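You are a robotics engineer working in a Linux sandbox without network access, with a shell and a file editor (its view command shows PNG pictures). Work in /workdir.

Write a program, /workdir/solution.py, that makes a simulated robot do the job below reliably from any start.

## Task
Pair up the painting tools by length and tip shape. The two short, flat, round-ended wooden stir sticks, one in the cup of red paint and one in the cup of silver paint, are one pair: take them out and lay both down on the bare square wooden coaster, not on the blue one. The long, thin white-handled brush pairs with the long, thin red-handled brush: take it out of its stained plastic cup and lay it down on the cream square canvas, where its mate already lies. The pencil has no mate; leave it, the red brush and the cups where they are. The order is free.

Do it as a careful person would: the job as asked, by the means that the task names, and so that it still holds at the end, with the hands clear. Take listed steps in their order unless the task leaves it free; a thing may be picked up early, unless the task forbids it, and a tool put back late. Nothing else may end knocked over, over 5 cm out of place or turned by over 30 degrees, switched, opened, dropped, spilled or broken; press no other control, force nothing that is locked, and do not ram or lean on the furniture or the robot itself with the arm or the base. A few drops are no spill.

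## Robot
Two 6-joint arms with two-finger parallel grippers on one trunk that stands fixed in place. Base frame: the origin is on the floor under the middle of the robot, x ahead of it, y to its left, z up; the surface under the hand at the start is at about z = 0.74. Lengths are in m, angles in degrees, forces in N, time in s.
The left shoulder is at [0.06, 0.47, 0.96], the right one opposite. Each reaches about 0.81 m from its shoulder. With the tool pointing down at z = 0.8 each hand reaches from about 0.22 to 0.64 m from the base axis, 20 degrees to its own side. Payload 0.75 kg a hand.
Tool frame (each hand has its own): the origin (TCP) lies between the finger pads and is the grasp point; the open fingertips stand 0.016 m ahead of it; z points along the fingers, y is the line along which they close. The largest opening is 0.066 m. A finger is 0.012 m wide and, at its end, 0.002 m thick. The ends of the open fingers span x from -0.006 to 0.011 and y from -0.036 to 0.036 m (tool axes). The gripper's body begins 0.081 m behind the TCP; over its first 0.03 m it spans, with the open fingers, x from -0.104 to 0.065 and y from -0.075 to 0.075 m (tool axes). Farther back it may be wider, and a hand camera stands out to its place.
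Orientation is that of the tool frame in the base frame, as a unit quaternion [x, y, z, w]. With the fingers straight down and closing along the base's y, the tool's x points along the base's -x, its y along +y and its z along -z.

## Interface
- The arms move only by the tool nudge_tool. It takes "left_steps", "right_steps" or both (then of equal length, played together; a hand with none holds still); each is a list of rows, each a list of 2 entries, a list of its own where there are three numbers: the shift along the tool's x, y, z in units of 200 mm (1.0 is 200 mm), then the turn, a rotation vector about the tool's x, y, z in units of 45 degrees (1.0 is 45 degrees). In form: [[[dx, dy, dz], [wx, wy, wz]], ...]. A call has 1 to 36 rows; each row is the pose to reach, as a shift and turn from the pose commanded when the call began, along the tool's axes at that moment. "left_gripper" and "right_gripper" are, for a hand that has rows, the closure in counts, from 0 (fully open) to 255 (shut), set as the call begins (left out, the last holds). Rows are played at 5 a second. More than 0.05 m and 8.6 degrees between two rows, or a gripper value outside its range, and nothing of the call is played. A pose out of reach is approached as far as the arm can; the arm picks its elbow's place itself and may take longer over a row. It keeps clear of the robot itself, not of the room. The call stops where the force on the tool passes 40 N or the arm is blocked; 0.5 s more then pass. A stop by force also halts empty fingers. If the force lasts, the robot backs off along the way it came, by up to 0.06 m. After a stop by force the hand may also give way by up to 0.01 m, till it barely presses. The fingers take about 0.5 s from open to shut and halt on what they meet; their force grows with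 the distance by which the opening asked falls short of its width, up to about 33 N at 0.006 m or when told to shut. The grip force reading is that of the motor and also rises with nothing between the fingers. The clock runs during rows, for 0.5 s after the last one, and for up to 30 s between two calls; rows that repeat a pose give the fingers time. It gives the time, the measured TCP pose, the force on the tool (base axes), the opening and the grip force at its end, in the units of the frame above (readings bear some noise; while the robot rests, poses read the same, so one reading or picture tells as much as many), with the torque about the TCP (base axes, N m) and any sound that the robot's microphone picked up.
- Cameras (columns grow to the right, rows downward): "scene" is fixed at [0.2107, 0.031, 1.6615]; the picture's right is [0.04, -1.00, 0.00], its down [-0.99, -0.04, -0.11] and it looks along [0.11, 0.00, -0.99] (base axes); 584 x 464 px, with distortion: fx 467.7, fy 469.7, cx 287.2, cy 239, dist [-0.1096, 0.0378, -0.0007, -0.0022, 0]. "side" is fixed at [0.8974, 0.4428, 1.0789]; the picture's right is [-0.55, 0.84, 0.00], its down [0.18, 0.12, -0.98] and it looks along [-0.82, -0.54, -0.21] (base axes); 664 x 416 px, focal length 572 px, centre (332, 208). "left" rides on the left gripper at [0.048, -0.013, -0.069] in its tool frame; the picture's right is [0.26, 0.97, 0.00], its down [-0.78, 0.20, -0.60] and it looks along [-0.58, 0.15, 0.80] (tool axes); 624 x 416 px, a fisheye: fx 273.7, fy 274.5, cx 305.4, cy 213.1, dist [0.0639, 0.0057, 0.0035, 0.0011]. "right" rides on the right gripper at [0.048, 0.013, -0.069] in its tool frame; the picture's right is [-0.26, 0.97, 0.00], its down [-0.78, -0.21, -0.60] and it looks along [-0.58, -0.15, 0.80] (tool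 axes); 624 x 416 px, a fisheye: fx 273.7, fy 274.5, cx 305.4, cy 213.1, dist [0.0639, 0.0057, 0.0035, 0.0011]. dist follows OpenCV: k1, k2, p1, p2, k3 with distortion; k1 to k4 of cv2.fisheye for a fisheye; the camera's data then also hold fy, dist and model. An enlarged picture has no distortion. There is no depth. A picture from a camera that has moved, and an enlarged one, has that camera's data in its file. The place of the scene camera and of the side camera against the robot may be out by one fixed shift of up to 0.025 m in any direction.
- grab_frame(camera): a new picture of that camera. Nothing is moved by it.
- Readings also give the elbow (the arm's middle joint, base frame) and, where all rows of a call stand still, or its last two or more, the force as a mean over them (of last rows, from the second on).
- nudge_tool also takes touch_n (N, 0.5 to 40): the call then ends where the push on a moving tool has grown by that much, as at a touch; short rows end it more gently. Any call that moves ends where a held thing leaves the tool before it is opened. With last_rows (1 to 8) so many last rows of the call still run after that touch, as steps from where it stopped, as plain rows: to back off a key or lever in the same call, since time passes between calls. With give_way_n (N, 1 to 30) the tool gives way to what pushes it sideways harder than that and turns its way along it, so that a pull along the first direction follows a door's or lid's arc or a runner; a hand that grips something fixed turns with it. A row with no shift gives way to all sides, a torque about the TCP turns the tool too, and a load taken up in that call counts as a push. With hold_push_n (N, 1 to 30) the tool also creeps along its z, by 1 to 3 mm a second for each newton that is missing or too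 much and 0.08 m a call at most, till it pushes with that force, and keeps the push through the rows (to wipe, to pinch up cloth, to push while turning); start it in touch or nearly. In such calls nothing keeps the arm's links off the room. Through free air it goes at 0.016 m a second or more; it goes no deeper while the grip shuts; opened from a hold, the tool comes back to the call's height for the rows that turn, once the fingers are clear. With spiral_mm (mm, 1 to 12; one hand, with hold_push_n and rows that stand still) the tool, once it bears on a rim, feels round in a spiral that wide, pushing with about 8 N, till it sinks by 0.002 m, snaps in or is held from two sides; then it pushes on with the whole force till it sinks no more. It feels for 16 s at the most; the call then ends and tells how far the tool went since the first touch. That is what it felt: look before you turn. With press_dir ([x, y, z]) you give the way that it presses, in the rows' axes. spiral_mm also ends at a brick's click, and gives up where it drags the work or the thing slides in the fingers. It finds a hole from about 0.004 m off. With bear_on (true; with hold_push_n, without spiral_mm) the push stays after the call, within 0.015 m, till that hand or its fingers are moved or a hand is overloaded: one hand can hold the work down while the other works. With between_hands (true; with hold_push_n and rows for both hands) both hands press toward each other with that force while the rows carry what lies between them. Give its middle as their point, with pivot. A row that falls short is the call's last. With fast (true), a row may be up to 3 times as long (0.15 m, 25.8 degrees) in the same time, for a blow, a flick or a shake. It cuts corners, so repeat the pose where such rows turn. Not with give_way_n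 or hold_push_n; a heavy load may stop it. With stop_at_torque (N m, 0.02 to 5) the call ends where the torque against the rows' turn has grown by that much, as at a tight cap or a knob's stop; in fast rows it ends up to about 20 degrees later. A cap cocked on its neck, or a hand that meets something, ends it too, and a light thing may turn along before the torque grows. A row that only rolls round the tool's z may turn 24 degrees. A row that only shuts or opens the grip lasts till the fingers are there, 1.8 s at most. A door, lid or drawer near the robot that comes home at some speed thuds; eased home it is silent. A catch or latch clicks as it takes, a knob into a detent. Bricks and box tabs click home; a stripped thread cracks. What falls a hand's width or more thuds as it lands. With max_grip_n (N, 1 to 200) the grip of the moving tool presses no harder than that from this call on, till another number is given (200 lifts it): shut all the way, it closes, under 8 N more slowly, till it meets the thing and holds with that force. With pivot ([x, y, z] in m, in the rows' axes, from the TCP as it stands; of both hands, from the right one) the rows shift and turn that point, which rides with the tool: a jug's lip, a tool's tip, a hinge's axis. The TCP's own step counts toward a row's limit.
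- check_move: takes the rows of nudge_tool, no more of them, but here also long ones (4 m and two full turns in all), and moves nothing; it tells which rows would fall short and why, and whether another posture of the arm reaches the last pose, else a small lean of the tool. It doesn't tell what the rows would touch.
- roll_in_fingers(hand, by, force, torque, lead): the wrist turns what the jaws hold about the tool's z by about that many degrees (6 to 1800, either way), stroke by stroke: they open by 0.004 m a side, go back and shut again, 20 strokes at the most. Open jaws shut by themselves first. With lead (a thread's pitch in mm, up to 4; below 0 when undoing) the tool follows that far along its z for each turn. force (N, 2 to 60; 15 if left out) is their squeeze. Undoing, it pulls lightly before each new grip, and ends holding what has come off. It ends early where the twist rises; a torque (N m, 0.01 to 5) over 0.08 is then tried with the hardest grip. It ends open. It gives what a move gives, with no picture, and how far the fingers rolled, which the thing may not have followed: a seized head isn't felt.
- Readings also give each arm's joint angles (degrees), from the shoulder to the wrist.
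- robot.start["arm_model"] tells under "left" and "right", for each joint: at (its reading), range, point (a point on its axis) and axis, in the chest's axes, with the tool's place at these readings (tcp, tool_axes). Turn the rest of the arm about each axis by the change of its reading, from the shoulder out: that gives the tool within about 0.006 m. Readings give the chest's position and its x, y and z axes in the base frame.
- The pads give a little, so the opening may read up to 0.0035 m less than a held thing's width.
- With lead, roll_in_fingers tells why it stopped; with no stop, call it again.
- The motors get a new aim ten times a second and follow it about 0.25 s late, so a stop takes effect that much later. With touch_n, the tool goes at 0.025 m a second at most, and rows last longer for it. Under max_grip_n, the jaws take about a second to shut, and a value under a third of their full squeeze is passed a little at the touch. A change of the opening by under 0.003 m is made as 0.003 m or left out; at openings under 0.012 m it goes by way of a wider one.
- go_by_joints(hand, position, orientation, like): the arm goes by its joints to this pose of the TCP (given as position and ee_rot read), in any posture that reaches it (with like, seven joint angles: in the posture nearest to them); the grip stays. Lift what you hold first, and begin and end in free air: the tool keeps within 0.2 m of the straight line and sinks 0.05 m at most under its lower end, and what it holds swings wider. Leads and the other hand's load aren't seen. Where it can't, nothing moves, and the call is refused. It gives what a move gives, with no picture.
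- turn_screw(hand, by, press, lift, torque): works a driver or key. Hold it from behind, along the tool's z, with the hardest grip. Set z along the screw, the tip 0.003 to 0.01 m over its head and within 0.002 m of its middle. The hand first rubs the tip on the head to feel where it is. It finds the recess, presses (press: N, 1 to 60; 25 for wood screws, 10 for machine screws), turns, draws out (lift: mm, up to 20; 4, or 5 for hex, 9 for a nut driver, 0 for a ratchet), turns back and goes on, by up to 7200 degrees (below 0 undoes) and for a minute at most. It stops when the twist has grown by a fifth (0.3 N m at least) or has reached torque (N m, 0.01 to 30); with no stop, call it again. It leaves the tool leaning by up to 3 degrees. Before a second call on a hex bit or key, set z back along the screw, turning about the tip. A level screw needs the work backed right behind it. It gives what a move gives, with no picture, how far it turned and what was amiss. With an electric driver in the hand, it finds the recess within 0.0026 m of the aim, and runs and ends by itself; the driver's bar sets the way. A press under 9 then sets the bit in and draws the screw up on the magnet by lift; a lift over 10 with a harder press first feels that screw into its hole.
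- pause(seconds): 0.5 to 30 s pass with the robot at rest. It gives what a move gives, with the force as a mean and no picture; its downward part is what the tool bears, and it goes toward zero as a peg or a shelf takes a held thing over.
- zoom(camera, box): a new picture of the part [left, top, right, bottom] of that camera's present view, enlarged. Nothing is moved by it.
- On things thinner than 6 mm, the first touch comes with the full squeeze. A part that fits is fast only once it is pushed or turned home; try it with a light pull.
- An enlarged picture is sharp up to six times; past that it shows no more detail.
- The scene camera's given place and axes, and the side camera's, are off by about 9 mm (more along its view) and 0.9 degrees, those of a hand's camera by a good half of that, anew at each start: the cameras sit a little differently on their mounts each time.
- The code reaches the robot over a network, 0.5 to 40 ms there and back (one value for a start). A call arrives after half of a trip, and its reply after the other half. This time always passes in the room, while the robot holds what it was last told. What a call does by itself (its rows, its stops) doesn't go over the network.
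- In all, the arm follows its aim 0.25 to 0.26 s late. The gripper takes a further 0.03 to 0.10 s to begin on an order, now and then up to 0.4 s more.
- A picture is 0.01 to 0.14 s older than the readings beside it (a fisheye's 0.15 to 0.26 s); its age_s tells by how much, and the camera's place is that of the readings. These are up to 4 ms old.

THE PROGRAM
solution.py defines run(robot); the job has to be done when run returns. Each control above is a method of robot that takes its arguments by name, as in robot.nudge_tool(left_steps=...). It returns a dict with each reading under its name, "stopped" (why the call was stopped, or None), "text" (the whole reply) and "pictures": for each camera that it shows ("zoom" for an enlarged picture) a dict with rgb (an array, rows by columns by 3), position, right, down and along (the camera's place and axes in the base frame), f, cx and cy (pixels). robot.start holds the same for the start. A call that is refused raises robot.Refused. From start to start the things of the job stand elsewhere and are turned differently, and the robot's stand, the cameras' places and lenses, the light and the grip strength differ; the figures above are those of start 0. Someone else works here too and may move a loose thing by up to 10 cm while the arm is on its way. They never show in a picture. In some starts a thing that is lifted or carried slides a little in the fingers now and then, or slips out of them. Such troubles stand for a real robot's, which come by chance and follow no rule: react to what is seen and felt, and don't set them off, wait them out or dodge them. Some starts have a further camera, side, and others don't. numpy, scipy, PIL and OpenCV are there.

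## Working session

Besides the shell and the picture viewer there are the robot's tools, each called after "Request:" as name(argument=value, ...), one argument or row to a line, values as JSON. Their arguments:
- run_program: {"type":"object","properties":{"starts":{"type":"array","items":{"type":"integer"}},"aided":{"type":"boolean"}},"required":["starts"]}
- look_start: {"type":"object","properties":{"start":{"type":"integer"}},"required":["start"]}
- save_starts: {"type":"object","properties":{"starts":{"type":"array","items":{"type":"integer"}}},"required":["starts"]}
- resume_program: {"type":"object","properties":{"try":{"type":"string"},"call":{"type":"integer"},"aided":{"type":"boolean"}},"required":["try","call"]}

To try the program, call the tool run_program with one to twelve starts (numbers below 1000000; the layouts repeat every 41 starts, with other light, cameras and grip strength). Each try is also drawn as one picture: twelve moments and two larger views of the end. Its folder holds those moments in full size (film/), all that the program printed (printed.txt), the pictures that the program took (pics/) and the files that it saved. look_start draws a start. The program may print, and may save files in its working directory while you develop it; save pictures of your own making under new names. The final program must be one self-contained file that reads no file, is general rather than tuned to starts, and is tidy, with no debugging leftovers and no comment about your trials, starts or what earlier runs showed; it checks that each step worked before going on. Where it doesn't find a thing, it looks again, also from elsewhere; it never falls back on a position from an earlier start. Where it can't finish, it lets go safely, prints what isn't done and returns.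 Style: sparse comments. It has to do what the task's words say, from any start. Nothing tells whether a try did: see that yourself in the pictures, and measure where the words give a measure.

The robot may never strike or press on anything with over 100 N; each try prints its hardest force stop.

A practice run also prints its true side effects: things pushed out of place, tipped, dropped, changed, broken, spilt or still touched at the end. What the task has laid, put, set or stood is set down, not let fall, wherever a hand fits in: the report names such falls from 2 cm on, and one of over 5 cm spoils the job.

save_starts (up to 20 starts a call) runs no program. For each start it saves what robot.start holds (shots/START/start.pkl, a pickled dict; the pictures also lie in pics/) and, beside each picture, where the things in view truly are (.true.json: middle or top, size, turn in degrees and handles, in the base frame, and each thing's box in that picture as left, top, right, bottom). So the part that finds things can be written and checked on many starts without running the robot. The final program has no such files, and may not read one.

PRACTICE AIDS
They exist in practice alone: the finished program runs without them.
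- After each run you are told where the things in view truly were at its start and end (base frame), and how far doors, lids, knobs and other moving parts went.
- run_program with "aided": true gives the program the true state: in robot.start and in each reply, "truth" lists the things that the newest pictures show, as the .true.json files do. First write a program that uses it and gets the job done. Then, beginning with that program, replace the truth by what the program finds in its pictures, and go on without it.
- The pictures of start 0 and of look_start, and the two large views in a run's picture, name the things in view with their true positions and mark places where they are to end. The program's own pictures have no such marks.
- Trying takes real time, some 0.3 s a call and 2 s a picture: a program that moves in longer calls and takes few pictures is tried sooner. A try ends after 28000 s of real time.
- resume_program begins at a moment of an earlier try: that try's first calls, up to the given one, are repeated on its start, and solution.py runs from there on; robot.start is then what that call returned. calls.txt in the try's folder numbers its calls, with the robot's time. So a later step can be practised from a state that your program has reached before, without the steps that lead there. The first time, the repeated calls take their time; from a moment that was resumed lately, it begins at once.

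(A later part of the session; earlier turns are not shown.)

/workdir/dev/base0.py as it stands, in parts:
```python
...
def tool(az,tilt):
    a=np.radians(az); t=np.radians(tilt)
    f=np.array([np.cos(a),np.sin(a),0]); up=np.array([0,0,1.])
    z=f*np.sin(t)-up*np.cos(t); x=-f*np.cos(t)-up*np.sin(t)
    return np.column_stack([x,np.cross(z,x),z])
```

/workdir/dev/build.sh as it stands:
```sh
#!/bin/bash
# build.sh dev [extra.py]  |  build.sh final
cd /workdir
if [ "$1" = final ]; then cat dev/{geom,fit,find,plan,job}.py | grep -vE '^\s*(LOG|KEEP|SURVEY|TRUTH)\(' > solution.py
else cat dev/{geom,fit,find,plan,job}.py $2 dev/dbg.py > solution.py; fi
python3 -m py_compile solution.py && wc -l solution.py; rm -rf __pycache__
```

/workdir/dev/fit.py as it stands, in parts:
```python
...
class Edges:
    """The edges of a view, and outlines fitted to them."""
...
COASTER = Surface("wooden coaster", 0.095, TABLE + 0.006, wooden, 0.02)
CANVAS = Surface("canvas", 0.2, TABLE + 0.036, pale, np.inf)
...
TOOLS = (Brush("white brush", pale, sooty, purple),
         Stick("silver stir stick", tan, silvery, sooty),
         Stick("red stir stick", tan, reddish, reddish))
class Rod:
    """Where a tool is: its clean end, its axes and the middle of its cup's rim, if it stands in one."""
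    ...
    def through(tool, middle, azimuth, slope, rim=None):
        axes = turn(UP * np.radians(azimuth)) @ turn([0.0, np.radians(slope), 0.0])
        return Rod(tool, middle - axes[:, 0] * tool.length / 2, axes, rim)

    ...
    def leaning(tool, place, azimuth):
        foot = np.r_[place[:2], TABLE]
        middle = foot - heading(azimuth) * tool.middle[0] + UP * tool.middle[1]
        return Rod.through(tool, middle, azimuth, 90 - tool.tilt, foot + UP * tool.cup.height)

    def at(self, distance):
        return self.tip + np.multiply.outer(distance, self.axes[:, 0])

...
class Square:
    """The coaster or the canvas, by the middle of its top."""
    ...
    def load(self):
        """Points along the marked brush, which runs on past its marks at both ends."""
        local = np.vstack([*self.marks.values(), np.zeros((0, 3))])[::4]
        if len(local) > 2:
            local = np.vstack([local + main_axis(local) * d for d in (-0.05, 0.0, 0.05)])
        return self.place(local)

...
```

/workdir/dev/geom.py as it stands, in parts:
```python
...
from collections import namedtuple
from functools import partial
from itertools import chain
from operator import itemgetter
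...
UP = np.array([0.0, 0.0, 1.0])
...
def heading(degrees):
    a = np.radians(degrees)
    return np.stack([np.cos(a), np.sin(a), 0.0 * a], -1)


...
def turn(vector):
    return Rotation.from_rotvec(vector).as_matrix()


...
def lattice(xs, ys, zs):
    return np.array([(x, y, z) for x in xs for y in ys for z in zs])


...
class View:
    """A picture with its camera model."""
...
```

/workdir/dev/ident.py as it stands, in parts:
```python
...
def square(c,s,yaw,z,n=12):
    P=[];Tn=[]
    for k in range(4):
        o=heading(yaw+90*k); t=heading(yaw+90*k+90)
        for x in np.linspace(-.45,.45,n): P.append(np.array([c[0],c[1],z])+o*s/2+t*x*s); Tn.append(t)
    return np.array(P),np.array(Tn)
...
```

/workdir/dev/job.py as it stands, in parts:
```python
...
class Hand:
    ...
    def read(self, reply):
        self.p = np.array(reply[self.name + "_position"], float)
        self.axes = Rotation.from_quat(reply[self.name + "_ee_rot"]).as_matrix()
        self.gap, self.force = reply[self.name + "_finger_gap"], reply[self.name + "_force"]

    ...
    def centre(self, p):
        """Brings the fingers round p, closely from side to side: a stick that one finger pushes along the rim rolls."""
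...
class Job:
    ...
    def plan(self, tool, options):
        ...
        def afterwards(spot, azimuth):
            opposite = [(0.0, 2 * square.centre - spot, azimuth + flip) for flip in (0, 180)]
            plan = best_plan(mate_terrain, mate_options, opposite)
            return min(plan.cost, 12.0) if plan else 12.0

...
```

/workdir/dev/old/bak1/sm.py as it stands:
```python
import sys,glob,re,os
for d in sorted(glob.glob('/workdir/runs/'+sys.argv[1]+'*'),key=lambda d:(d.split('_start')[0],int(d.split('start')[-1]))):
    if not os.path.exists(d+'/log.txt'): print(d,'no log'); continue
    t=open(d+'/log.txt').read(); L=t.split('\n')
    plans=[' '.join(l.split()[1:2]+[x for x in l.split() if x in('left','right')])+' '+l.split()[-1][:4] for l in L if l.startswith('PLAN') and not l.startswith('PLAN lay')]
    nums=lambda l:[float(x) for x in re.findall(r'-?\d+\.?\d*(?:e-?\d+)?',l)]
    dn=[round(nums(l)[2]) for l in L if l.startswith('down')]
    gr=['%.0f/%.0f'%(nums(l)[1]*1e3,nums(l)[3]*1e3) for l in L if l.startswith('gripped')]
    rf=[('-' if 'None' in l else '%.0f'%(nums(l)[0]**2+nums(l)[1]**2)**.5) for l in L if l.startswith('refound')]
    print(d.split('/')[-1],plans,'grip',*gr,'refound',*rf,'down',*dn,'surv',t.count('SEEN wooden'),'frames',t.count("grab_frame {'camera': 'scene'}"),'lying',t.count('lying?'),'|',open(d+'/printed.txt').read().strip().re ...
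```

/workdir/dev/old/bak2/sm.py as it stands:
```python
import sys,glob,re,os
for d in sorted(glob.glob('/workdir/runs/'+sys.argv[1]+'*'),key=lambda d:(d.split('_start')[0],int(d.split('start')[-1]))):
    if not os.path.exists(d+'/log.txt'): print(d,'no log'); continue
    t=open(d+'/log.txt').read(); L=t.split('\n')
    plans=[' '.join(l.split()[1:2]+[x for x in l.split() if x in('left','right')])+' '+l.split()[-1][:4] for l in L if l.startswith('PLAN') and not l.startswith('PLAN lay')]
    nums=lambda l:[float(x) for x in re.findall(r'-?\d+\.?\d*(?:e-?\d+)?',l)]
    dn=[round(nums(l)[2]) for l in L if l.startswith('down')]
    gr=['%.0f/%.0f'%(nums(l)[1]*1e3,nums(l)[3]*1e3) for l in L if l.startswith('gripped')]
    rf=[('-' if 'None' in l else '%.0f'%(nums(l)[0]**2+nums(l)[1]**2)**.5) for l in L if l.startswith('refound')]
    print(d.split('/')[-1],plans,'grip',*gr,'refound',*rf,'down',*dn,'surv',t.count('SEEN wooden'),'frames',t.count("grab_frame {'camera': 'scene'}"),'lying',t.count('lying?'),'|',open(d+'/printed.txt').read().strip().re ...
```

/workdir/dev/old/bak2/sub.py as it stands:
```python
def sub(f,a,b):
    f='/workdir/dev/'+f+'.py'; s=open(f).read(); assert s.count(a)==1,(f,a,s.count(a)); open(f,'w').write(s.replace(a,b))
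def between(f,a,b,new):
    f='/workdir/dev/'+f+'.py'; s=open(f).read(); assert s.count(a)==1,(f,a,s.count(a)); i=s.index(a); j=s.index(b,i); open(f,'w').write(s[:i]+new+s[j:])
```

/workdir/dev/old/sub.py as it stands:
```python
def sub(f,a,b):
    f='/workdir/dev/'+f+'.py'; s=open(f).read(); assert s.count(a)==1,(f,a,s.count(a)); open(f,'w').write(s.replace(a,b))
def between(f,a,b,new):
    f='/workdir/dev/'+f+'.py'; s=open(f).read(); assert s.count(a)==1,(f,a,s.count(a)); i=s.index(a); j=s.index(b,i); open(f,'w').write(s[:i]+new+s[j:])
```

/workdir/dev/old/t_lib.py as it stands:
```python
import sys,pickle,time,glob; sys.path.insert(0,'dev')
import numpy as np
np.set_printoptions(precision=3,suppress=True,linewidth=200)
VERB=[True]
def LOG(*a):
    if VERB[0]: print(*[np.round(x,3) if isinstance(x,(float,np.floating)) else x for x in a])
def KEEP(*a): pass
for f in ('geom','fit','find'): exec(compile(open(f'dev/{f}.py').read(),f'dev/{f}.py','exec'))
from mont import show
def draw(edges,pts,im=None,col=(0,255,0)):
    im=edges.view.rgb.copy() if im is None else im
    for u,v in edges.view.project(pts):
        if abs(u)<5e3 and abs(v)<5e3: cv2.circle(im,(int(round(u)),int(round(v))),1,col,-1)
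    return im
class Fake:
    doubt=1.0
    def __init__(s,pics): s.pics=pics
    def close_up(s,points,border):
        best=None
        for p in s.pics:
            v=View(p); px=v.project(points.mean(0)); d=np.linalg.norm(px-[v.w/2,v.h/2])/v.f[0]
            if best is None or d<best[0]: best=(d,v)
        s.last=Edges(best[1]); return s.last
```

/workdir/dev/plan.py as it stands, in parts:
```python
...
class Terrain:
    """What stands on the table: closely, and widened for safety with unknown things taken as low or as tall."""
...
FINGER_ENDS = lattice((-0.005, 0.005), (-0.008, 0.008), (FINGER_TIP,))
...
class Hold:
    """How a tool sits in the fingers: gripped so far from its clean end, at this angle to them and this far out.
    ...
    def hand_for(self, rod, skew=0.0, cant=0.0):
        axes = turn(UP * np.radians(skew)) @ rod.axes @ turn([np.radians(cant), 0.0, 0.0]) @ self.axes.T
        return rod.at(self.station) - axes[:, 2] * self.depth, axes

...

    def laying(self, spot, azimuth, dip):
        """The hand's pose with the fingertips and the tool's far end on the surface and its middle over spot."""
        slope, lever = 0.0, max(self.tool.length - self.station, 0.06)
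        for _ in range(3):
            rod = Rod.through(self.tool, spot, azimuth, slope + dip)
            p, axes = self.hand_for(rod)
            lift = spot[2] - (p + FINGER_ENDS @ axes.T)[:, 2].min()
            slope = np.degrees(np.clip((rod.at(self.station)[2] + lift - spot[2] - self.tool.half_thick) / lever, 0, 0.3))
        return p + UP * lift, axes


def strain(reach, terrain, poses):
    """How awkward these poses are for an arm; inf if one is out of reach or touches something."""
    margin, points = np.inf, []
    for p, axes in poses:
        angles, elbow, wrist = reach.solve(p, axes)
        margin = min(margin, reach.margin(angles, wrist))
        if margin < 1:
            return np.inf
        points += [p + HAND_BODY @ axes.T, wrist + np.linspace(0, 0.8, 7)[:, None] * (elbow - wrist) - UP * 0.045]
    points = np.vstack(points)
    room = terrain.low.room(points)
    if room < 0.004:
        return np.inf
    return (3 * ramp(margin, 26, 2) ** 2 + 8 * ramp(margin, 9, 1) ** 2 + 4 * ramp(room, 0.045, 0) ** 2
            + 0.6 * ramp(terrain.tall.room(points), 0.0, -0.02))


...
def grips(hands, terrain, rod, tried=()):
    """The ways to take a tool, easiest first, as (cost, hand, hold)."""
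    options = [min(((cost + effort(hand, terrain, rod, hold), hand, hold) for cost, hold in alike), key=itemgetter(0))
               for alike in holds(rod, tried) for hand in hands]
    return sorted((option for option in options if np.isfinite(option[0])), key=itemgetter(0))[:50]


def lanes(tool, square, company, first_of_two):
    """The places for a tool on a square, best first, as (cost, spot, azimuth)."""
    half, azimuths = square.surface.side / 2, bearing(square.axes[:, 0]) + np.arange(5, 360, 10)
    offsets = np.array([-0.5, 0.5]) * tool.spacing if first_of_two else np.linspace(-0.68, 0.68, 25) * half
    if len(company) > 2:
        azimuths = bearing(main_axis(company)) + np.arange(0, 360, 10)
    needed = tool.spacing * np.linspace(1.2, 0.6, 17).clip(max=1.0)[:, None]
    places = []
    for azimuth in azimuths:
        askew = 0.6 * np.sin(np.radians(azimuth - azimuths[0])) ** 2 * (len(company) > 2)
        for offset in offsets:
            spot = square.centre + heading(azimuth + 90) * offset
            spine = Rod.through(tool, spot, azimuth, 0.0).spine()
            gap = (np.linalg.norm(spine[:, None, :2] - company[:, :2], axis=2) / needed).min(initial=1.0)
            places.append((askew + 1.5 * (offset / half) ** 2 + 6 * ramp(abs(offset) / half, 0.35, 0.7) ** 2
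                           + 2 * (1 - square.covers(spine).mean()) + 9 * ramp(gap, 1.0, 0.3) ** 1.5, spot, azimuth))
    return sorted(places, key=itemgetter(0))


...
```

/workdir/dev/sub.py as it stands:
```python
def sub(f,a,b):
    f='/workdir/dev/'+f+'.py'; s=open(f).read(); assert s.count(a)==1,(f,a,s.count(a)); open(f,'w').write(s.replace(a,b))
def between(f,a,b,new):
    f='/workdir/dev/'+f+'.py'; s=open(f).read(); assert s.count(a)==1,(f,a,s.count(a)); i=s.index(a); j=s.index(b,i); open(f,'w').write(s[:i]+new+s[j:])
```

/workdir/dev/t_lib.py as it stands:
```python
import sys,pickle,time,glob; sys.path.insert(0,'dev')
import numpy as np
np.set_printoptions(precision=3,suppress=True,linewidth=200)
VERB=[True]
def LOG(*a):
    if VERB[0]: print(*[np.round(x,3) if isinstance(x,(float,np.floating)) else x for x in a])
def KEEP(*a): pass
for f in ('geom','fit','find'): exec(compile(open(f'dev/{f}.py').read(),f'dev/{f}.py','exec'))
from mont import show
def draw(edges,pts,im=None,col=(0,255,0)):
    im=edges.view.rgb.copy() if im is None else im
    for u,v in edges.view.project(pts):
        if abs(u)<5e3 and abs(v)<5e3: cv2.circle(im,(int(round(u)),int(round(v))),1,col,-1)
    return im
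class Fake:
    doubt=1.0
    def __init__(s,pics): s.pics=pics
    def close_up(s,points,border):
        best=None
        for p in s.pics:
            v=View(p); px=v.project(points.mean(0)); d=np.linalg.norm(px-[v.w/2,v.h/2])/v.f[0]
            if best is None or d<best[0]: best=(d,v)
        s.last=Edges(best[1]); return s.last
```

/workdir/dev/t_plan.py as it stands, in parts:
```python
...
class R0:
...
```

```bash
cd /workdir; python3 dev/sm.py 033; grep -vE "^  (pic|guess|square|cups|rod|  ends|centre|lying)" runs/033_start206/log.txt | cut -c1-170 | sed -n 40,175p
```

```text
033_start65 surv 4 frames 4  | white l 66/50/0.0/0.0/0.028 c0.75 g5.9/51/3 rf3 dn0  | silver r 58/20/0.0/0.0/0.028 c1.02 g8.7/23/4 rf9 dn0  | red r 46/20/0.0/0.0/0.028 c1.00 g8.7/25/2 rf5 dn1
033_start105 surv 4 frames 4  | white l 74/50/0.0/0.0/0.028 c1.37 g5.1/55/2 rf0 dn-6  | silver r 58/20/0.0/0.0/0.028 c0.52 g7.0/20/-0 rf5 dn-0  | red r 54/20/0.0/0.0/0.028 c0.48 g7.2/20/-0 rf9 dn0
033_start111 surv 4 frames 4  | white l 66/50/0.0/0.0/0.028 c0.90 g5.0/50/-0 rf32 dn-2  | silver l 70/20/0.0/0.0/0.028 c0.65 g6.7/21/2 rf10 dn-1  | red l 58/20/0.0/0.0/0.028 c0.36 g7.2/22/1 rf20 dn3
033_start124 surv 4 frames 4  | white l 66/50/0.0/0.0/0.028 c0.64 g5.8/46/2 rf2 dn-6  | silver l 58/20/0.0/0.0/0.028 c4.87 g7.4/20/-2 rf5 dn2  | red l 50/20/0.0/0.0/0.028 c0.75 g8.6/24/4 rf15 dn1
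033_start146 surv 4 frames 4  | white l 74/50/0.0/0.0/0.028 c1.24 g5.1/53/2 rf6 dn-2  | silver r 62/20/0.0/0.0/0.028 c0.41 g7.4/20/2 rf10 dn0  | red r 54/20/0.0/0.0/0.028 c0.46 g7.4/21/3 rf15 dn1
033_start177 surv 4 frames 4  | white l 66/50/0.0/0.0/0.028 c0.42 g5.3/50/0 rf14 dn-5  | silver r 54/20/0.0/0.0/0.028 c1.65 g7.3/21/0 rf12 dn1  | red r 46/20/0.0/0.0/0.028 c0.99 g7.3/18/-4 rf10 dn3
033_start192 surv 4 frames 4  | white l 70/50/0.0/0.0/0.028 c1.13 g5.7/48/4 rf4 dn-1  | silver r 66/20/0.0/0.0/0.028 c3.22 g6.5/21/2 rf6 dn1  | red l 66/20/0.0/0.0/0.028 c3.53 g5.7/19/-1 rf11 dn1
033_start206 surv 6 frames 12  | white l 66/50/0.0/0.0/0.028 c0.92 g5.2/50/-0 rf4 dn-6  | silver l 58/20/0.0/0.0/0.028 c6.18 g7.4/24/2 dn-2  | silver l 66/14/0/0.0/0.028 c4.84  | silver r -102/57/0/4.0/0.028 c13.4 g8.5/52/18 rf12 dn1  | red r 30/20/0.0/0.0/0.028 c6.27 g8.5/15/-5 rf10 dn1
033_start210 surv 4 frames 4  | white l 62/50/0.0/0.0/0.028 c0.38 g5.1/54/3 rf4 dn-0  | silver r 50/20/0.0/0.0/0.028 c2.65 g8.5/22/2 rf7 dn0  | red r 42/20/0.0/0.0/0.028 c3.10 g7.5/18/-3 rf6 dn2
033_start217 surv 4 frames 5  | white l 66/50/0.0/0.0/0.028 c0.41 g5.3/52/0 rf21 dn-5  | silver r 54/20/0.0/0.0/0.028 c0.54 g8.6/23/2 rf6 dn2  | red l 62/20/0.0/0.0/0.028 c0.62 g6.9/19/2 rf7 dn0
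  move left 3 [0.294 0.251 0.792] [-0.3  1.1 -2.5] 0.4277 0.0172 [-0.9, 2.2, -2.5] None 56.5
  move left 3 [0.293 0.254 0.837] [-1.3  4.6 -7.2] 0.9855 0.0172 [-0.4, 0.7, -10.4] None 57.6
  move left 15 [0.27  0.58  1.047] [-0.4 -0.5 -2.6] 0.9023 0.0659 [-6.4, -5.2, -8.0] None 61.1
  candidate white brush False [0.321 0.258 0.78 ] 8 0 0.861
  candidate silver stir stick True [ 0.337 -0.075  0.791] 99 54 0.9302
  candidate red stir stick True [0.301 0.091 0.791] 40 54 0.9627
  move right 16 [ 0.459 -0.102  0.993] [-1.4 -2.5  3.2] 0.5012 0.0659 [-16.7, -17.3, -6.7] None 70.4
  move right 16 [ 0.269 -0.577  1.042] [-0.7  2.7 -7.7] 1.5071 0.0659 [-5.6, 2.6, -7.7] None 75.3
SEEN canvas [0.315 0.303 0.776] 0  False
SEEN wooden coaster [ 0.578 -0.017  0.746] 22  False
SEEN white brush [0.321 0.258 0.78 ] 8 False True
SEEN silver stir stick [ 0.337 -0.075  0.791] 99 True False
SEEN red stir stick [0.301 0.091 0.791] 40 True False
PLAN silver stir stick 32 left 58 0.02 0.0/0.0/0.028 [ 0.587 -0.007  0.746] 317.4562 0.0 6.1895
  move left 21 [ 0.336 -0.063  0.909] [1.424 0.945 5.347] 0.8908 0.0659 [2.3, -1.4, 5.5] None 81.5
register [-4.589  3.349 -7.67 ] [-7.049  4.637  0.   ]
  move left 5 [ 0.332 -0.078  0.856] [3.535 0.073 4.672] 0.6626 0.0659 [1.8, -3.3, 4.9] None 83.5
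  move left 4 [ 0.335 -0.092  0.815] [3.237 2.715 0.912] 0.7129 0.0659 [-11.5, 21.7, 2.4] None 85.2
  move left 7 [ 0.335 -0.093  0.815] [3.137 1.015 0.812] 0.7129 0.0074 [-6.6, 12.8, 2.1] None 89.9
gripped 0.0074 0.0239 57.6397 0.0019
  move left 8 [ 0.336 -0.112  0.887] [ 1.339  2.769 -0.436] 0.8622 0.0076 [-10.8, 22.7, -1.2] None 92.0
carry heights [111 111 111 110 109 108  95  76  63  47  47  47  47  47  47  46  46  46  31  26  20  18  15  15  15  15   8   8   8   8   8   8   8   8   8   8]
  move left 2 [ 0.336 -0.112  0.9  ] [ 1.139  2.769 -3.412] 0.8981 0.0076 [-11.7, 23.1, -3.8] None 93.5
  move left 36 [0.435 0.025 0.802] [ 1.333 -0.354  2.482] 0.5773 0.0076 [-13.9, 11.5, 2.9] None 101.2
  move left 3 [0.438 0.03  0.796] [1.361 1.307 4.034] 0.3129 0.0076 [-10.1, 8.3, 3.0] None 102.3
  move left 3 [0.44  0.029 0.778] [4.321 1.313 5.668] 0.6412 0.0076 [5.0, -2.6, 5.0] None 103.4
  move left 4 [0.437 0.028 0.764] [4.982 0.52  6.102] 0.7574 0.0076 [1.9, -1.2, 5.5] None 104.7
  move left 2 [0.437 0.028 0.759] [4.482 0.72  5.102] 0.6065 0.0076 [-1.3, 1.5, 4.1] None 105.6
  move left 2 [0.437 0.028 0.756] [4.682 0.32  6.002] 0.7794 0.0076 [1.6, -0.2, 5.5] None 106.5
  move left 2 [0.437 0.028 0.755] [4.582 0.12  8.902] 0.6792 0.0077 [-5.4, 7.7, 9.8] None 107.4
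down [ 0.261 -1.193 -1.766] [ 0.42 -0.    0.74] 240
  move left 2 [0.437 0.029 0.755] [-0.2  1.1 -7.8] 0.6019 0.0076 [-4.1, 3.3, -0.7] None 108.3
  move left 3 [0.437 0.029 0.755] [-0.1  1.3 -8. ] 0.6358 0.0176 [5.1, -4.1, -1.0] None 110.0
  move left 3 [0.433 0.033 0.79 ] [ -3.6   5.  -22.8] 2.2167 0.0176 [2.5, -3.5, -7.9] None 111.2
  move left 2 [0.434 0.032 0.805] [ -3.3   4.5 -23. ] 2.3482 0.0176 [-1.5, -0.4, -7.0] None 112.0
  move left 27 [0.269 0.58  1.045] [-1.3 -0.3 -4.9] 1.4494 0.0659 [-0.4, -1.1, -6.4] None 118.0
  candidate white brush False [0.317 0.261 0.78 ] 8 0 0.8617
  candidate silver stir stick True [ 0.316 -0.065  0.791] 42 54 0.0
  candidate silver stir stick False [0.423 0.008 0.741] -121 0 0.8818
  candidate red stir stick True [0.296 0.094 0.791] 40 54 0.9613
  move right 16 [ 0.459 -0.101  0.994] [-0.6 -1.   3.7] 0.6886 0.0659 [-16.9, -17.1, -7.5] None 131.9
  move right 16 [ 0.27  -0.58   1.046] [-0.4  0.  -4.5] 1.4173 0.0659 [-6.0, 3.8, -8.6] None 136.8
SEEN canvas [0.311 0.306 0.776] 0  False
SEEN wooden coaster [ 0.578 -0.017  0.746] 22  False
SEEN white brush [0.317 0.261 0.78 ] 8 False True
SEEN silver stir stick [0.423 0.008 0.741] -121 False False
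SEEN red stir stick [0.296 0.094 0.791] 40 True False
PLAN silver stir stick 50 left 66 0.0137 0/0.0/0.028 [ 0.569 -0.026  0.746] 317.4747 0.0 4.8477
  move left 26 [0.47  0.081 0.841] [3.482 0.46  8.445] 0.6909 0.0659 [3.6, -1.9, 5.2] None 144.4
  move left 3 [0.459 0.078 0.826] [2.378 1.108 0.745] 0.2283 0.0659 [8.6, -4.8, 1.2] None 146.1
  move left 3 [0.458 0.078 0.824] [ 0.978  1.408 -0.955] 0.505 0.0281 [3.4, -1.2, 0.8] None 148.8
  move left 4 [0.456 0.06  0.793] [ 4.816 -0.11   6.159] 0.7418 0.0281 [3.3, -2.8, 4.3] None 150.1
  move left 2 [0.452 0.062 0.783] [5.054 0.072 3.773] 0.457 0.0281 [-8.4, 7.8, 3.4] None 151.0
  move left 3 [0.448 0.058 0.775] [3.366 1.321 3.394] 0.2956 0.0281 [-8.5, 8.8, 4.2] None 152.4
  move left 2 [0.448 0.058 0.771] [3.166 1.321 3.694] 0.3443 0.0281 [-8.3, 7.2, 4.3] None 153.3
  move left 2 [0.448 0.058 0.768] [3.266 0.521 4.294] 0.2389 0.0281 [-5.4, 5.2, 4.1] None 154.3
  move left 2 [0.448 0.058 0.763] [3.066 0.521 3.294] 0.2827 0.0281 [-4.8, 5.0, 5.0] None 155.2
  move left 2 [0.448 0.058 0.759] [3.166 0.521 3.894] 0.2827 0.0281 [-3.7, 2.6, 4.3] None 156.1
  move left 2 [0.448 0.058 0.756] [3.266 0.621 4.194] 0.2827 0.0281 [-4.3, 4.0, 5.1] None 157.0
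  move left 2 [0.448 0.057 0.755] [3.566 0.421 7.894] 0.4039 0.0286 [-3.9, 4.8, 8.1] None 157.9
  move left 7 [0.448 0.057 0.755] [ 3.166 -0.179  7.394] 0.3301 0.0 [2.7, -0.4, 11.1] None 160.6
  move left 3 [0.448 0.057 0.755] [ 3.766 -0.079  7.794] 0.4826 0.0169 [-0.9, 0.7, -0.4] None 162.1
  move left 4 [0.443 0.061 0.76 ] [ -1.434   3.621 -17.906] 1.5385 0.0169 [14.1, -10.9, -8.5] None 163.4
  move left 4 [0.442 0.062 0.784] [ -3.034   4.821 -18.906] 1.9104 0.0169 [9.8, -7.5, -7.6] None 164.7
  move left 27 [0.269 0.579 1.045] [-0.6 -1.1 -5.3] 1.3115 0.0657 [-0.2, -0.4, -7.6] None 170.6
  candidate white brush False [0.317 0.261 0.78 ] 8 0 0.8607
  candidate silver stir stick True [ 0.316 -0.066  0.791] 42 54 0.0
  candidate silver stir stick False [0.331 0.312 0.777] 180 0 0.2997
  candidate silver stir stick False [ 0.471 -0.051  0.741] -121 0 0.7616
  candidate red stir stick True [0.296 0.094 0.791] 40 54 0.9625
  move right 16 [ 0.458 -0.101  0.995] [-1.9 -1.2  5.2] 0.3979 0.0659 [-16.2, -17.6, -7.4] None 185.1
  move right 16 [ 0.269 -0.58   1.044] [-1.4  0.2 -6. ] 1.9646 0.0659 [-4.8, 4.6, -9.4] None 190.0
SEEN canvas [0.311 0.306 0.776] 0  False
SEEN wooden coaster [ 0.578 -0.017  0.746] 22  False
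SEEN white brush [0.317 0.261 0.78 ] 8 False True
SEEN silver stir stick [ 0.471 -0.051  0.741] -121 False False
SEEN red stir stick [0.296 0.094 0.791] 40 True False
PLAN silver stir stick 38 right -102 0.057 0/4.0/0.028 [ 0.584 -0.028  0.746] 207.4656 16.0 13.4733
  move right 19 [ 0.456 -0.065  0.847] [1.025 0.921 7.924] 0.7619 0.0659 [3.9, 4.8, 5.6] None 196.3
  move right 4 [ 0.459 -0.071  0.814] [0.087 3.985 9.039] 0.7778 0.0659 [4.0, 4.4, 6.3] None 198.2
  move right 3 [ 0.459 -0.071  0.813] [0.087 3.385 7.939] 0.721 0.028 [-0.7, -1.4, 3.6] None 199.9
  move right 4 [ 0.465 -0.069  0.768] [-2.963  0.645  3.919] 0.2374 0.028 [-13.6, -13.5, 4.7] None 201.2
  move right 4 [ 0.473 -0.06   0.761] [-2.045  1.295  3.918] 0.4085 0.028 [-10.5, -9.6, 4.9] None 202.8
  move right 2 [ 0.473 -0.06   0.758] [-2.245  1.395  5.118] 0.4826 0.028 [-13.9, -13.3, 6.2] None 203.7
  move right 2 [ 0.473 -0.06   0.758] [-1.545  1.895  9.218] 0.4529 0.0281 [-14.8, -15.2, 10.3] None 204.6
  move right 7 [ 0.474 -0.058  0.758] [-0.545  3.895  8.518] 0.633 0.0085 [-7.9, -7.2, 7.0] None 207.1
gripped 0.0085 0.0519 -103.8337 0.0185
  move right 4 [ 0.47  -0.063  0.761] [ -5.345  -1.005 -17.982] 1.3504 0.0085 [7.2, 6.3, -7.7] None 208.4
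  move right 4 [ 0.469 -0.065  0.787] [ -5.545  -2.905 -18.382] 1.7471 0.0085 [0.9, 1.7, -8.8] None 209.8
PLAN lay silver stir stick [ 0.584 -0.028  0.746] 207.4656 16.0 12.1977
carry heights [13 13 13 13 13 13 13 13  1]
  move right 4 [ 0.471 -0.064  0.828] [ -3.745  -2.605 -19.298] 1.9403 0.0085 [-1.2, -0.1, -8.1] None 211.5
  move right 10 [ 0.578 -0.029  0.819] [-2.882  1.6    2.333] 0.4725 0.0085 [-23.0, -19.6, 2.9] None 214.0
refound [-0.261 11.95  -0.629] 0.4046
  move right 4 [ 0.584 -0.019  0.781] [0.702 1.033 1.695] 0.3769 0.0085 [-25.3, -25.0, 4.2] None 216.2
  move right 5 [ 0.581 -0.017  0.773] [1.686 2.167 7.862] 0.7142 0.0085 [-1.7, -1.9, 5.3] None 217.7
  move right 2 [ 0.581 -0.017  0.769] [1.586 1.967 8.162] 0.6903 0.0085 [4.9, 3.1, 4.8] None 218.6
  move right 2 [ 0.58  -0.018  0.766] [0.686 1.467 8.862] 0.6903 0.0085 [8.2, 8.2, 4.0] None 219.5
  move right 2 [ 0.58  -0.018  0.763] [ 0.286  1.767 10.362] 0.8732 0.0085 [5.6, 5.4, 5.7] None 220.4
TEXT right hand out of reach, approached as far as the arm can: row 1 (row 1: joint 2 at its end (1 is at the shoulder); short by 0.005 m and 0.0 degrees) | right joints 
  move right 2 [ 0.58  -0.017  0.763] [ 0.386  1.867 14.262] 0.9631 0.0085 [5.3, 3.7, 6.2] None 221.1
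down [-0.316  0.834  1.262] [ 0.584 -0.016  0.745] 207.8702
  move right 2 [ 0.578 -0.02   0.763] [-2.5 -2.5 -8.3] 0.5374 0.0085 [25.9, 23.4, -6.7] None 222.0
  move right 3 [ 0.578 -0.019  0.763] [-2.3 -1.7 -7.8] 0.3578 0.0175 [10.8, 10.1, -0.5] None 224.1
  move right 3 [ 0.574 -0.022  0.798] [ -5.9  -4.8 -23.1] 2.1276 0.0175 [-3.8, -4.7, -7.8] None 225.2
  move right 2 [ 0.574 -0.022  0.814] [ -6.1  -4.8 -22.8] 2.0564 0.0175 [0.0, 0.3, -8.4] None 226.1
  move right 22 [ 0.268 -0.584  1.042] [-2.  -3.5 -7.5] 2.18 0.0659 [-1.7, 1.9, -8.8] None 231.0
  candidate white brush False [0.317 0.261 0.78 ] 8 0 0.8613
  candidate silver stir stick True [ 0.316 -0.066  0.791] 42 54 0.0
  candidate silver stir stick False [0.315 0.315 0.777] -180 0 0.4072
  candidate silver stir stick False [0.344 0.315 0.777] 179 0 0.352
  candidate silver stir stick False [0.384 0.305 0.777] -2 0 0.0
  candidate red stir stick True [0.296 0.094 0.791] 40 54 0.9618
  candidate silver stir stick True [ 0.316 -0.066  0.791] 42 54 0.0
  candidate silver stir stick False [0.314 0.315 0.777] -180 0 0.3851
  candidate silver stir stick False [0.385 0.305 0.777] -2 0 0.0
  move right 16 [ 0.456 -0.104  0.997] [-4.  -4.1  6.9] 0.7506 0.0659 [-17.3, -17.4, -7.8] None 251.1
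  candidate silver stir stick False [ 0.585 -0.028  0.747] -153 0 0.7866
  move right 16 [ 0.267 -0.581  1.048] [-3.5 -1.3 -2.3] 2.0141 0.0659 [-6.1, 4.3, -9.5] None 256.8
SEEN canvas [0.311 0.306 0.776] 0  False
SEEN wooden coaster [ 0.575 -0.019  0.746] 22  False
SEEN white brush [0.317 0.261 0.78 ] 8 False True
SEEN red stir stick [0.296 0.094 0.791] 40 True False
SEEN silver stir stick [ 0.585 -0.028  0.747] -153 False True
PLAN red stir stick 26 right 30 0.02 0.0/0.0/0.028 [ 0.571 -0.007  0.746] 17.3033 8.0 6.277
  move right 20 [0.272 0.071 0.924] [-0.342 -2.695 14.854] 0.7392 0.0659 [3.4, 7.5, 6.8] None 262.0
register [ 9.889 -8.028 -3.199] [ 2.84  -3.391  0.   ]
  move right 5 [0.283 0.074 0.86 ] [-1.914 -3.282  8.892] 0.6096 0.0659 [-12.4, -31.7, -3.2] None 264.0
  move right 4 [0.288 0.077 0.829] [-1.306 -0.264 12.442] 0.8977 0.0659 [2.9, 8.0, 5.6] None 265.7
  move right 2 [0.288 0.077 0.823] [-1.967 -0.075 11.371] 0.6895 0.0659 [1.5, 3.9, 5.8] None 267.0
  move right 7 [0.288 0.075 0.817] [-2.067 -1.875  5.671] 0.5573 0.0085 [-6.7, -17.2, 0.9] None 271.3
gripped 0.0085 0.0152 30.7667 -0.0048
  move right 8 [0.273 0.063 0.873] [ -0.712  -2.34  -12.978] 1.3893 0.0085 [7.5, 21.3, -2.6] None 273.4
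  move right 3 [0.271 0.06  0.887] [ -2.412  -5.24  -17.227] 2.1041 0.0085 [-1.4, -5.3, -8.3] None 274.5
PLAN lay red stir stick [ 0.571 -0.007  0.746] 17.3033 8.0 3.2098
carry heights [101 101  99  97  89  51  31  28  26  24  21  19  16  14  14  14  12  12  12  12  12]
```

View /workdir/runs/033_start206/film.png

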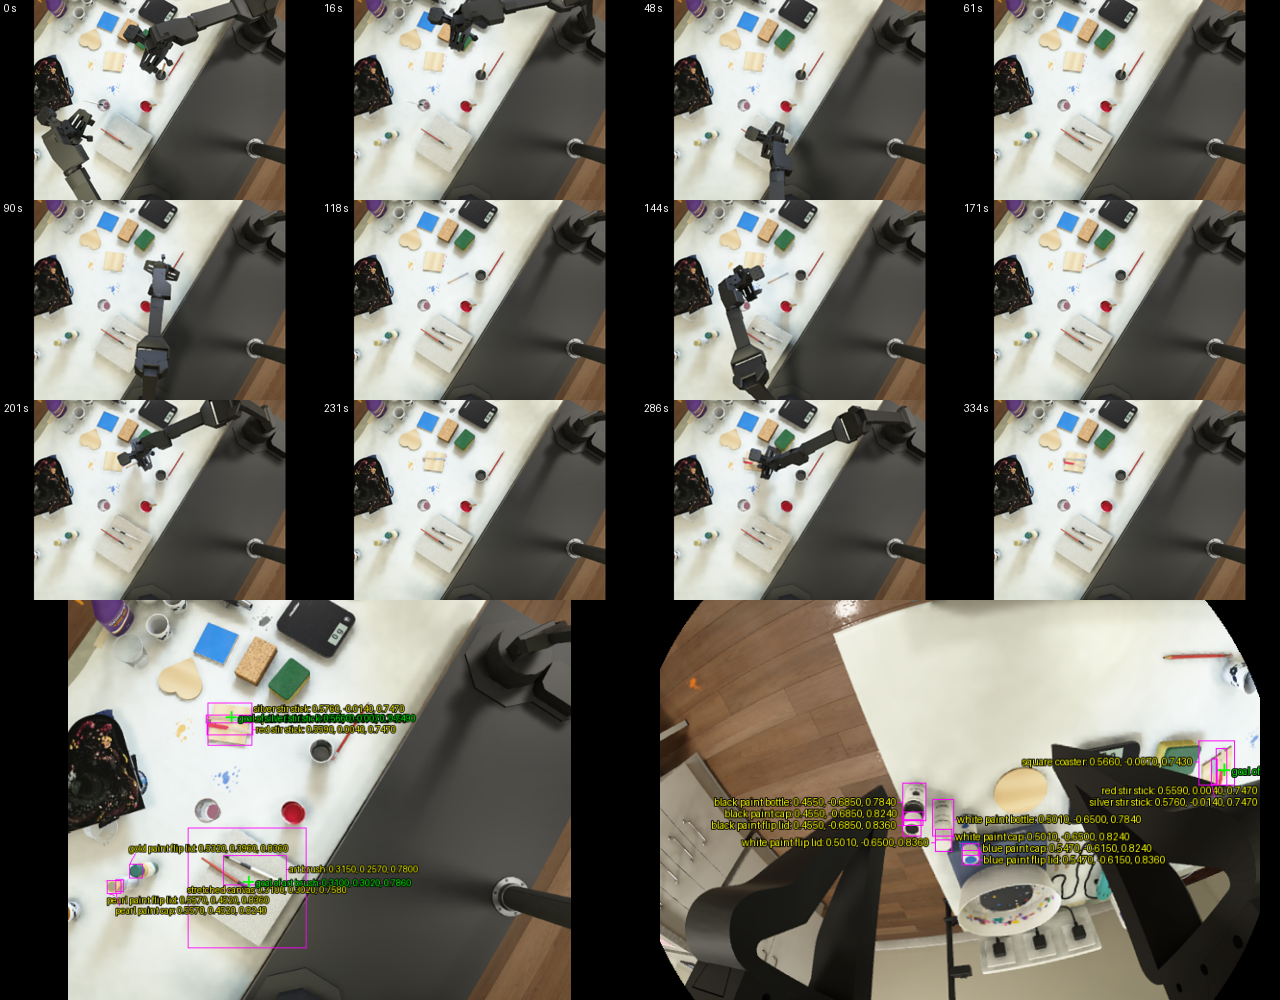

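```bash
cd /workdir; cat dev/t_plan.py; python3 - <<'EOF'
exec(open('dev/sub.py').read())
sub('plan','''        for offset in offsets:
            spot = square.centre + heading(azimuth + 90) * offset
''','''        for offset, (along, extra) in product(offsets, ((0.0, 0.0), (-0.012, 1.5), (0.012, 1.5))):
            spot = square.centre + heading(azimuth + 90) * offset + heading(azimuth) * along
''')
sub('plan','''places.append((askew + 1.5''','''places.append((askew + extra + 1.5''')
sub('geom','from itertools import chain','from itertools import chain, product')
sub('geom','from functools import partial','from functools import lru_cache, partial')
between('plan','    def laying(self, spot, azimuth, dip):','def strain(','''    @lru_cache(maxsize=512)
    def lowered(self, dip):
        """The hand's pose with the fingertips and the tool's far end at z = 0 and its middle over the origin."""
        slope, lever = 0.0, max(self.tool.length - self.station, 0.06)
        for _ in range(3):
            rod = Rod.through(self.tool, np.zeros(3), 0.0, slope + dip)
            p, axes = self.hand_for(rod)
            lift = -(p + FINGER_ENDS @ axes.T)[:, 2].min()
            slope = np.degrees(np.clip((rod.at(self.station)[2] + lift - self.tool.half_thick) / lever, 0, 0.3))
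        return p + UP * lift, axes

    def laying(self, spot, azimuth, dip):
        (p, axes), spin = self.lowered(dip), turn(UP * np.radians(azimuth))
        return spot + spin @ p, spin @ axes


''')
sub('job','''            opposite = [(0.0, 2 * square.centre - spot, azimuth + flip) for flip in (0, 180)]
''','''            across = heading(azimuth + 90)
            opposite = [(0.0, spot + 2 * across * (across @ (square.centre - spot)), azimuth + flip) for flip in (0, 180)]
''')
EOF
dev/build.sh dev
```

```text
exec(open('dev/t_lib.py').read())
import re
def SURVEY(*a): pass
def TRUTH(*a): pass
for f in ('plan','job'): exec(compile(open(f'dev/{f}.py').read(),f'dev/{f}.py','exec'))
nums=lambda l:[float(x) for x in re.findall(r'-?\d+\.?\d*(?:e-?\d+)?',l)]
class R0:
    class Refused(Exception): pass
    start=pickle.load(open('shots/0/start.pkl','rb'))
def job_at(run,nth):
    """The job as it stood after its nth survey."""
    L=pickle.load(open(f'runs/{run}/log.pkl','rb')); lines=open(f'runs/{run}/log.txt').read().split('\n')
    job=Job(R0); n=-1; shift=np.zeros(3); pic=None; seen=[]; cups={}
    for l in lines:
        if l.startswith('SEEN wooden'):
            n+=1
            if n>nth: break
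            sh,pc,seen=shift,pic,[]
        if l.startswith('register'): shift=np.array(nums(l)[3:6])/1e3
        if l.startswith('  pic') and 'grab_frame' in l and 'scene' in l: pic=int(l.split()[1])
        if l.startswith('SEEN'): seen.append(l)
    v=View(L[pc]['pic']); v.origin=v.origin+sh; frame=Edges(v); lay=job.layout
    lay.busy,lay.bulky=find_clutter(frame); lay.cups=[p for val,p,_ in find_cups(frame) if val>0.45]
    for l in seen:
        x=nums(l); c=np.array(x[:3])
        for s in (COASTER,CANVAS):
            if s.name in l: lay.squares[s]=Square(s,c,turn(UP*np.radians(x[3])))
        for t in TOOLS:
            if t.name in l:
                if l.split(']')[1].split()[1]=='True':
                    lay.rods[t]=Rod.leaning(t,c+heading(x[3])*t.middle[0],x[3]); lay.cups.append(lay.rods[t].rim)
                else: lay.rods[t]=Rod.through(t,c,x[3],0)
    job.frame=frame
    return job
def terrain_pic(T):
    g=np.dstack([(T.low-TABLE)*2500,(T.tall-TABLE)*2500,(T.low-TABLE)*2500])[60:200,90:270][::-1,::-1]
    return cv2.resize(g,None,fx=4,fy=4,interpolation=cv2.INTER_NEAREST)
def pp(p): return p and (p.hand.name,p.hold.angle,p.hold.station,p.spot.round(3),round(p.azimuth),p.dip,round(p.cost,2))
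1717 solution.py
```

```bash
cd /workdir; cat > dev/t_lay.py <<'EOF'
exec(open('dev/t_plan.py').read())
import json
from multiprocessing import Pool
VERB[0]=False
def job_for(s):
    T={}
    for c in ('left','right','side','scene'):
        try: J=json.load(open(f'shots/{s}/pics/000_{c}.true.json'))
        except: continue
        J=J['things'] if isinstance(J,dict) else J; T.update({t['name']:t for t in J})
    job=Job(R0); lay=job.layout
    frame=Edges(View(pickle.load(open(f'shots/{s}/start.pkl','rb'))['pictures']['scene']))
    o=np.array(T['red paint cup']['centre'])-[0.31,0.1,0.768]; o[2]=0
    lay.busy=lay.bulky=np.vstack([np.array(c)+o+lattice(np.arange(-a,a,0.005),np.arange(-b,b,0.005),(0,)) for c,a,b in (((0.495,-0.175,0.76),.035,.045),((0.595,-0.175,0.76),.035,.05),((0.523,-0.345,0.76),.09,.07),((0.532,0.396,.76),.02,.02),((0.557,0.452,.76),.02,.02))])
    c=T['square coaster']; lay.squares[COASTER]=Square(COASTER,np.r_[c['centre'][:2],COASTER.top],turn(UP*np.radians(c['yaw'])))
    lay.squares[CANVAS]=Square(CANVAS,np.array([0.31,0.3,CANVAS.top])+o,np.eye(3))
    for t,cup,az in zip(TOOLS[1:],((0.33,-0.06,0),(0.31,0.1,0)),(100,42)):
        lay.rods[t]=Rod.leaning(t,np.array(cup)+o,az); lay.cups.append(lay.rods[t].rim)
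    lay.cups.append(np.array([0.48,0.2,0.8])+o)
    return job
def one(s):
    job=job_for(s); out=[s,job.layout.squares[COASTER].centre[:2].round(2)]
    for tool in TOOLS[1:]:
        t=time.time(); p=job.plan(tool,grips(job.hands,Terrain(job.layout,tool),job.layout.rods[tool]))
        if not p: out.append('NOPLAN'); break
        sq=job.layout.squares[COASTER]
        h=p.hold; q=job.plan(tool,[(0.0,p.hand,Hold(tool,h.station+0.005,h.angle+1,h.depth-0.004))])
        out.append(f'{p.hand.name[0]}{h.angle} c{p.cost:.1f} al{(p.spot-sq.centre)@heading(p.azimuth)*1e3:.0f} off{(p.spot-sq.centre)@heading(p.azimuth+90)*1e3:.0f} d{p.dip:.0f} -> '+(f'c{q.cost:.1f}' if q else 'NONE')+f' {time.time()-t:.1f}s |')
        job.layout.rods[tool]=Rod.through(tool,p.spot,p.azimuth,0)
    return out
if __name__=='__main__':
    cv2.setNumThreads(1)
    for r in Pool(2).map(one,range(30)): print(*r)
EOF
time python3 dev/t_lay.py
```

```text
0 [ 0.45 -0.06] r62 c0.8 al0 off13 d0 -> c0.8 0.7s | l66 c0.8 al-0 off13 d0 -> c1.2 0.4s |
1 [ 0.57 -0.  ] l62 c3.2 al-12 off-13 d0 -> c12.3 0.7s | l50 c0.6 al0 off13 d0 -> c0.8 0.4s |
2 [ 0.6  -0.02] r50 c2.0 al-0 off13 d0 -> c2.4 0.4s | r42 c1.7 al0 off-13 d0 -> c1.2 0.4s |
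3 [ 0.56 -0.01] r54 c1.8 al0 off13 d0 -> c2.1 0.4s | r42 c1.7 al-0 off-13 d0 -> c1.0 0.4s |
4 [ 0.58 -0.03] r54 c1.0 al0 off-13 d0 -> c1.1 0.4s | r46 c0.9 al0 off13 d0 -> c0.5 0.4s |
5 [0.55 0.04] r46 c3.0 al-0 off-13 d0 -> c3.4 0.7s | l54 c0.8 al-0 off13 d0 -> c1.1 0.4s |
6 [0.51 0.06] l70 c0.6 al0 off-13 d0 -> c0.4 0.3s | l58 c0.4 al-0 off13 d0 -> c0.4 0.4s |
7 [ 0.52 -0.05] r58 c1.1 al0 off-13 d0 -> c1.2 0.7s | l54 c0.7 al0 off13 d0 -> c1.2 0.4s |
8 [ 0.57 -0.1 ] r58 c1.8 al0 off-13 d0 -> c1.8 0.6s | r42 c1.8 al-0 off13 d0 -> c0.9 0.4s |
9 [ 0.48 -0.  ] r62 c0.8 al0 off-13 d0 -> c0.6 0.6s | l70 c0.6 al-0 off13 d0 -> c0.8 0.4s |
10 [ 0.5  -0.01] r58 c0.4 al-0 off-13 d0 -> c0.4 0.4s | l58 c0.4 al-0 off13 d0 -> c0.4 0.4s |
11 [ 0.5  -0.13] r66 c1.2 al-0 off-13 d0 -> c1.1 1.1s | r46 c1.1 al0 off13 d0 -> c0.6 0.4s |
12 [0.5  0.04] r54 c0.5 al-0 off-13 d0 -> c0.7 0.4s | l62 c0.4 al0 off13 d0 -> c0.4 0.4s |
13 [ 0.58 -0.06] r58 c0.9 al-0 off-13 d0 -> c1.0 0.2s | r46 c0.9 al0 off13 d0 -> c0.4 0.4s |
14 [ 0.57 -0.05] r54 c4.2 al-0 off-13 d0 -> c4.4 1.7s | l46 c3.4 al-0 off22 d0 -> c4.2 0.6s |
15 [ 0.59 -0.1 ] r58 c3.8 al-0 off13 d0 -> c4.1 1.6s | r34 c3.7 al0 off-13 d8 -> c2.4 0.6s |
16 [ 0.49 -0.01] r58 c0.9 al0 off-13 d0 -> c1.0 0.5s | l66 c0.7 al-0 off-13 d0 -> c0.9 0.4s |
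17 [ 0.45 -0.04] r62 c0.7 al-0 off13 d0 -> c0.7 0.5s | l70 c0.7 al0 off13 d0 -> c1.1 0.4s |
18 [ 0.51 -0.05] r58 c0.7 al0 off-13 d0 -> c0.7 0.5s | l54 c0.5 al0 off13 d0 -> c1.0 0.4s |
19 [0.47 0.08] r58 c0.8 al-0 off-13 d0 -> c1.4 0.3s | l70 c0.7 al0 off13 d0 -> c0.5 0.4s |
20 [0.55 0.  ] l62 c1.1 al-0 off13 d0 -> c1.7 0.4s | l54 c0.4 al-0 off-13 d0 -> c0.6 0.4s |
21 [ 0.54 -0.03] l66 c4.6 al-12 off-13 d0 -> NONE 1.1s | l54 c0.7 al-0 off13 d0 -> c1.1 0.4s |
22 [ 0.51 -0.07] r58 c1.0 al0 off-13 d0 -> c1.0 0.5s | l50 c1.0 al0 off16 d0 -> c1.7 0.4s |
23 [ 0.59 -0.17] r58 c0.4 al0 off-13 d0 -> c0.4 0.2s | r54 c0.4 al-0 off13 d0 -> c0.4 0.4s |
24 [ 0.53 -0.14] r58 c1.0 al-0 off-13 d0 -> c1.0 0.5s | r46 c1.0 al0 off13 d0 -> c0.5 0.4s |
25 [ 0.51 -0.02] r58 c0.9 al0 off-13 d0 -> c1.0 0.6s | l58 c0.5 al-0 off13 d0 -> c1.0 0.4s |
26 [0.46 0.07] r62 c0.8 al0 off-13 d0 -> c1.4 0.4s | l70 c0.8 al-0 off13 d0 -> c0.6 0.4s |
27 [ 0.59 -0.01] r54 c1.3 al-0 off13 d0 -> c2.1 0.2s | r46 c1.1 al0 off-13 d0 -> c0.8 0.4s |
28 [ 0.51 -0.02] r58 c2.0 al0 off13 d0 -> c2.2 0.6s | l62 c1.1 al0 off13 d0 -> c2.1 0.4s |
29 [ 0.46 -0.01] l70 c0.6 al0 off-13 d0 -> c0.4 0.2s | l58 c0.4 al0 off13 d0 -> c0.4 0.4s |
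real	0m16.423s
user	0m31.140s
sys	0m0.412s
```

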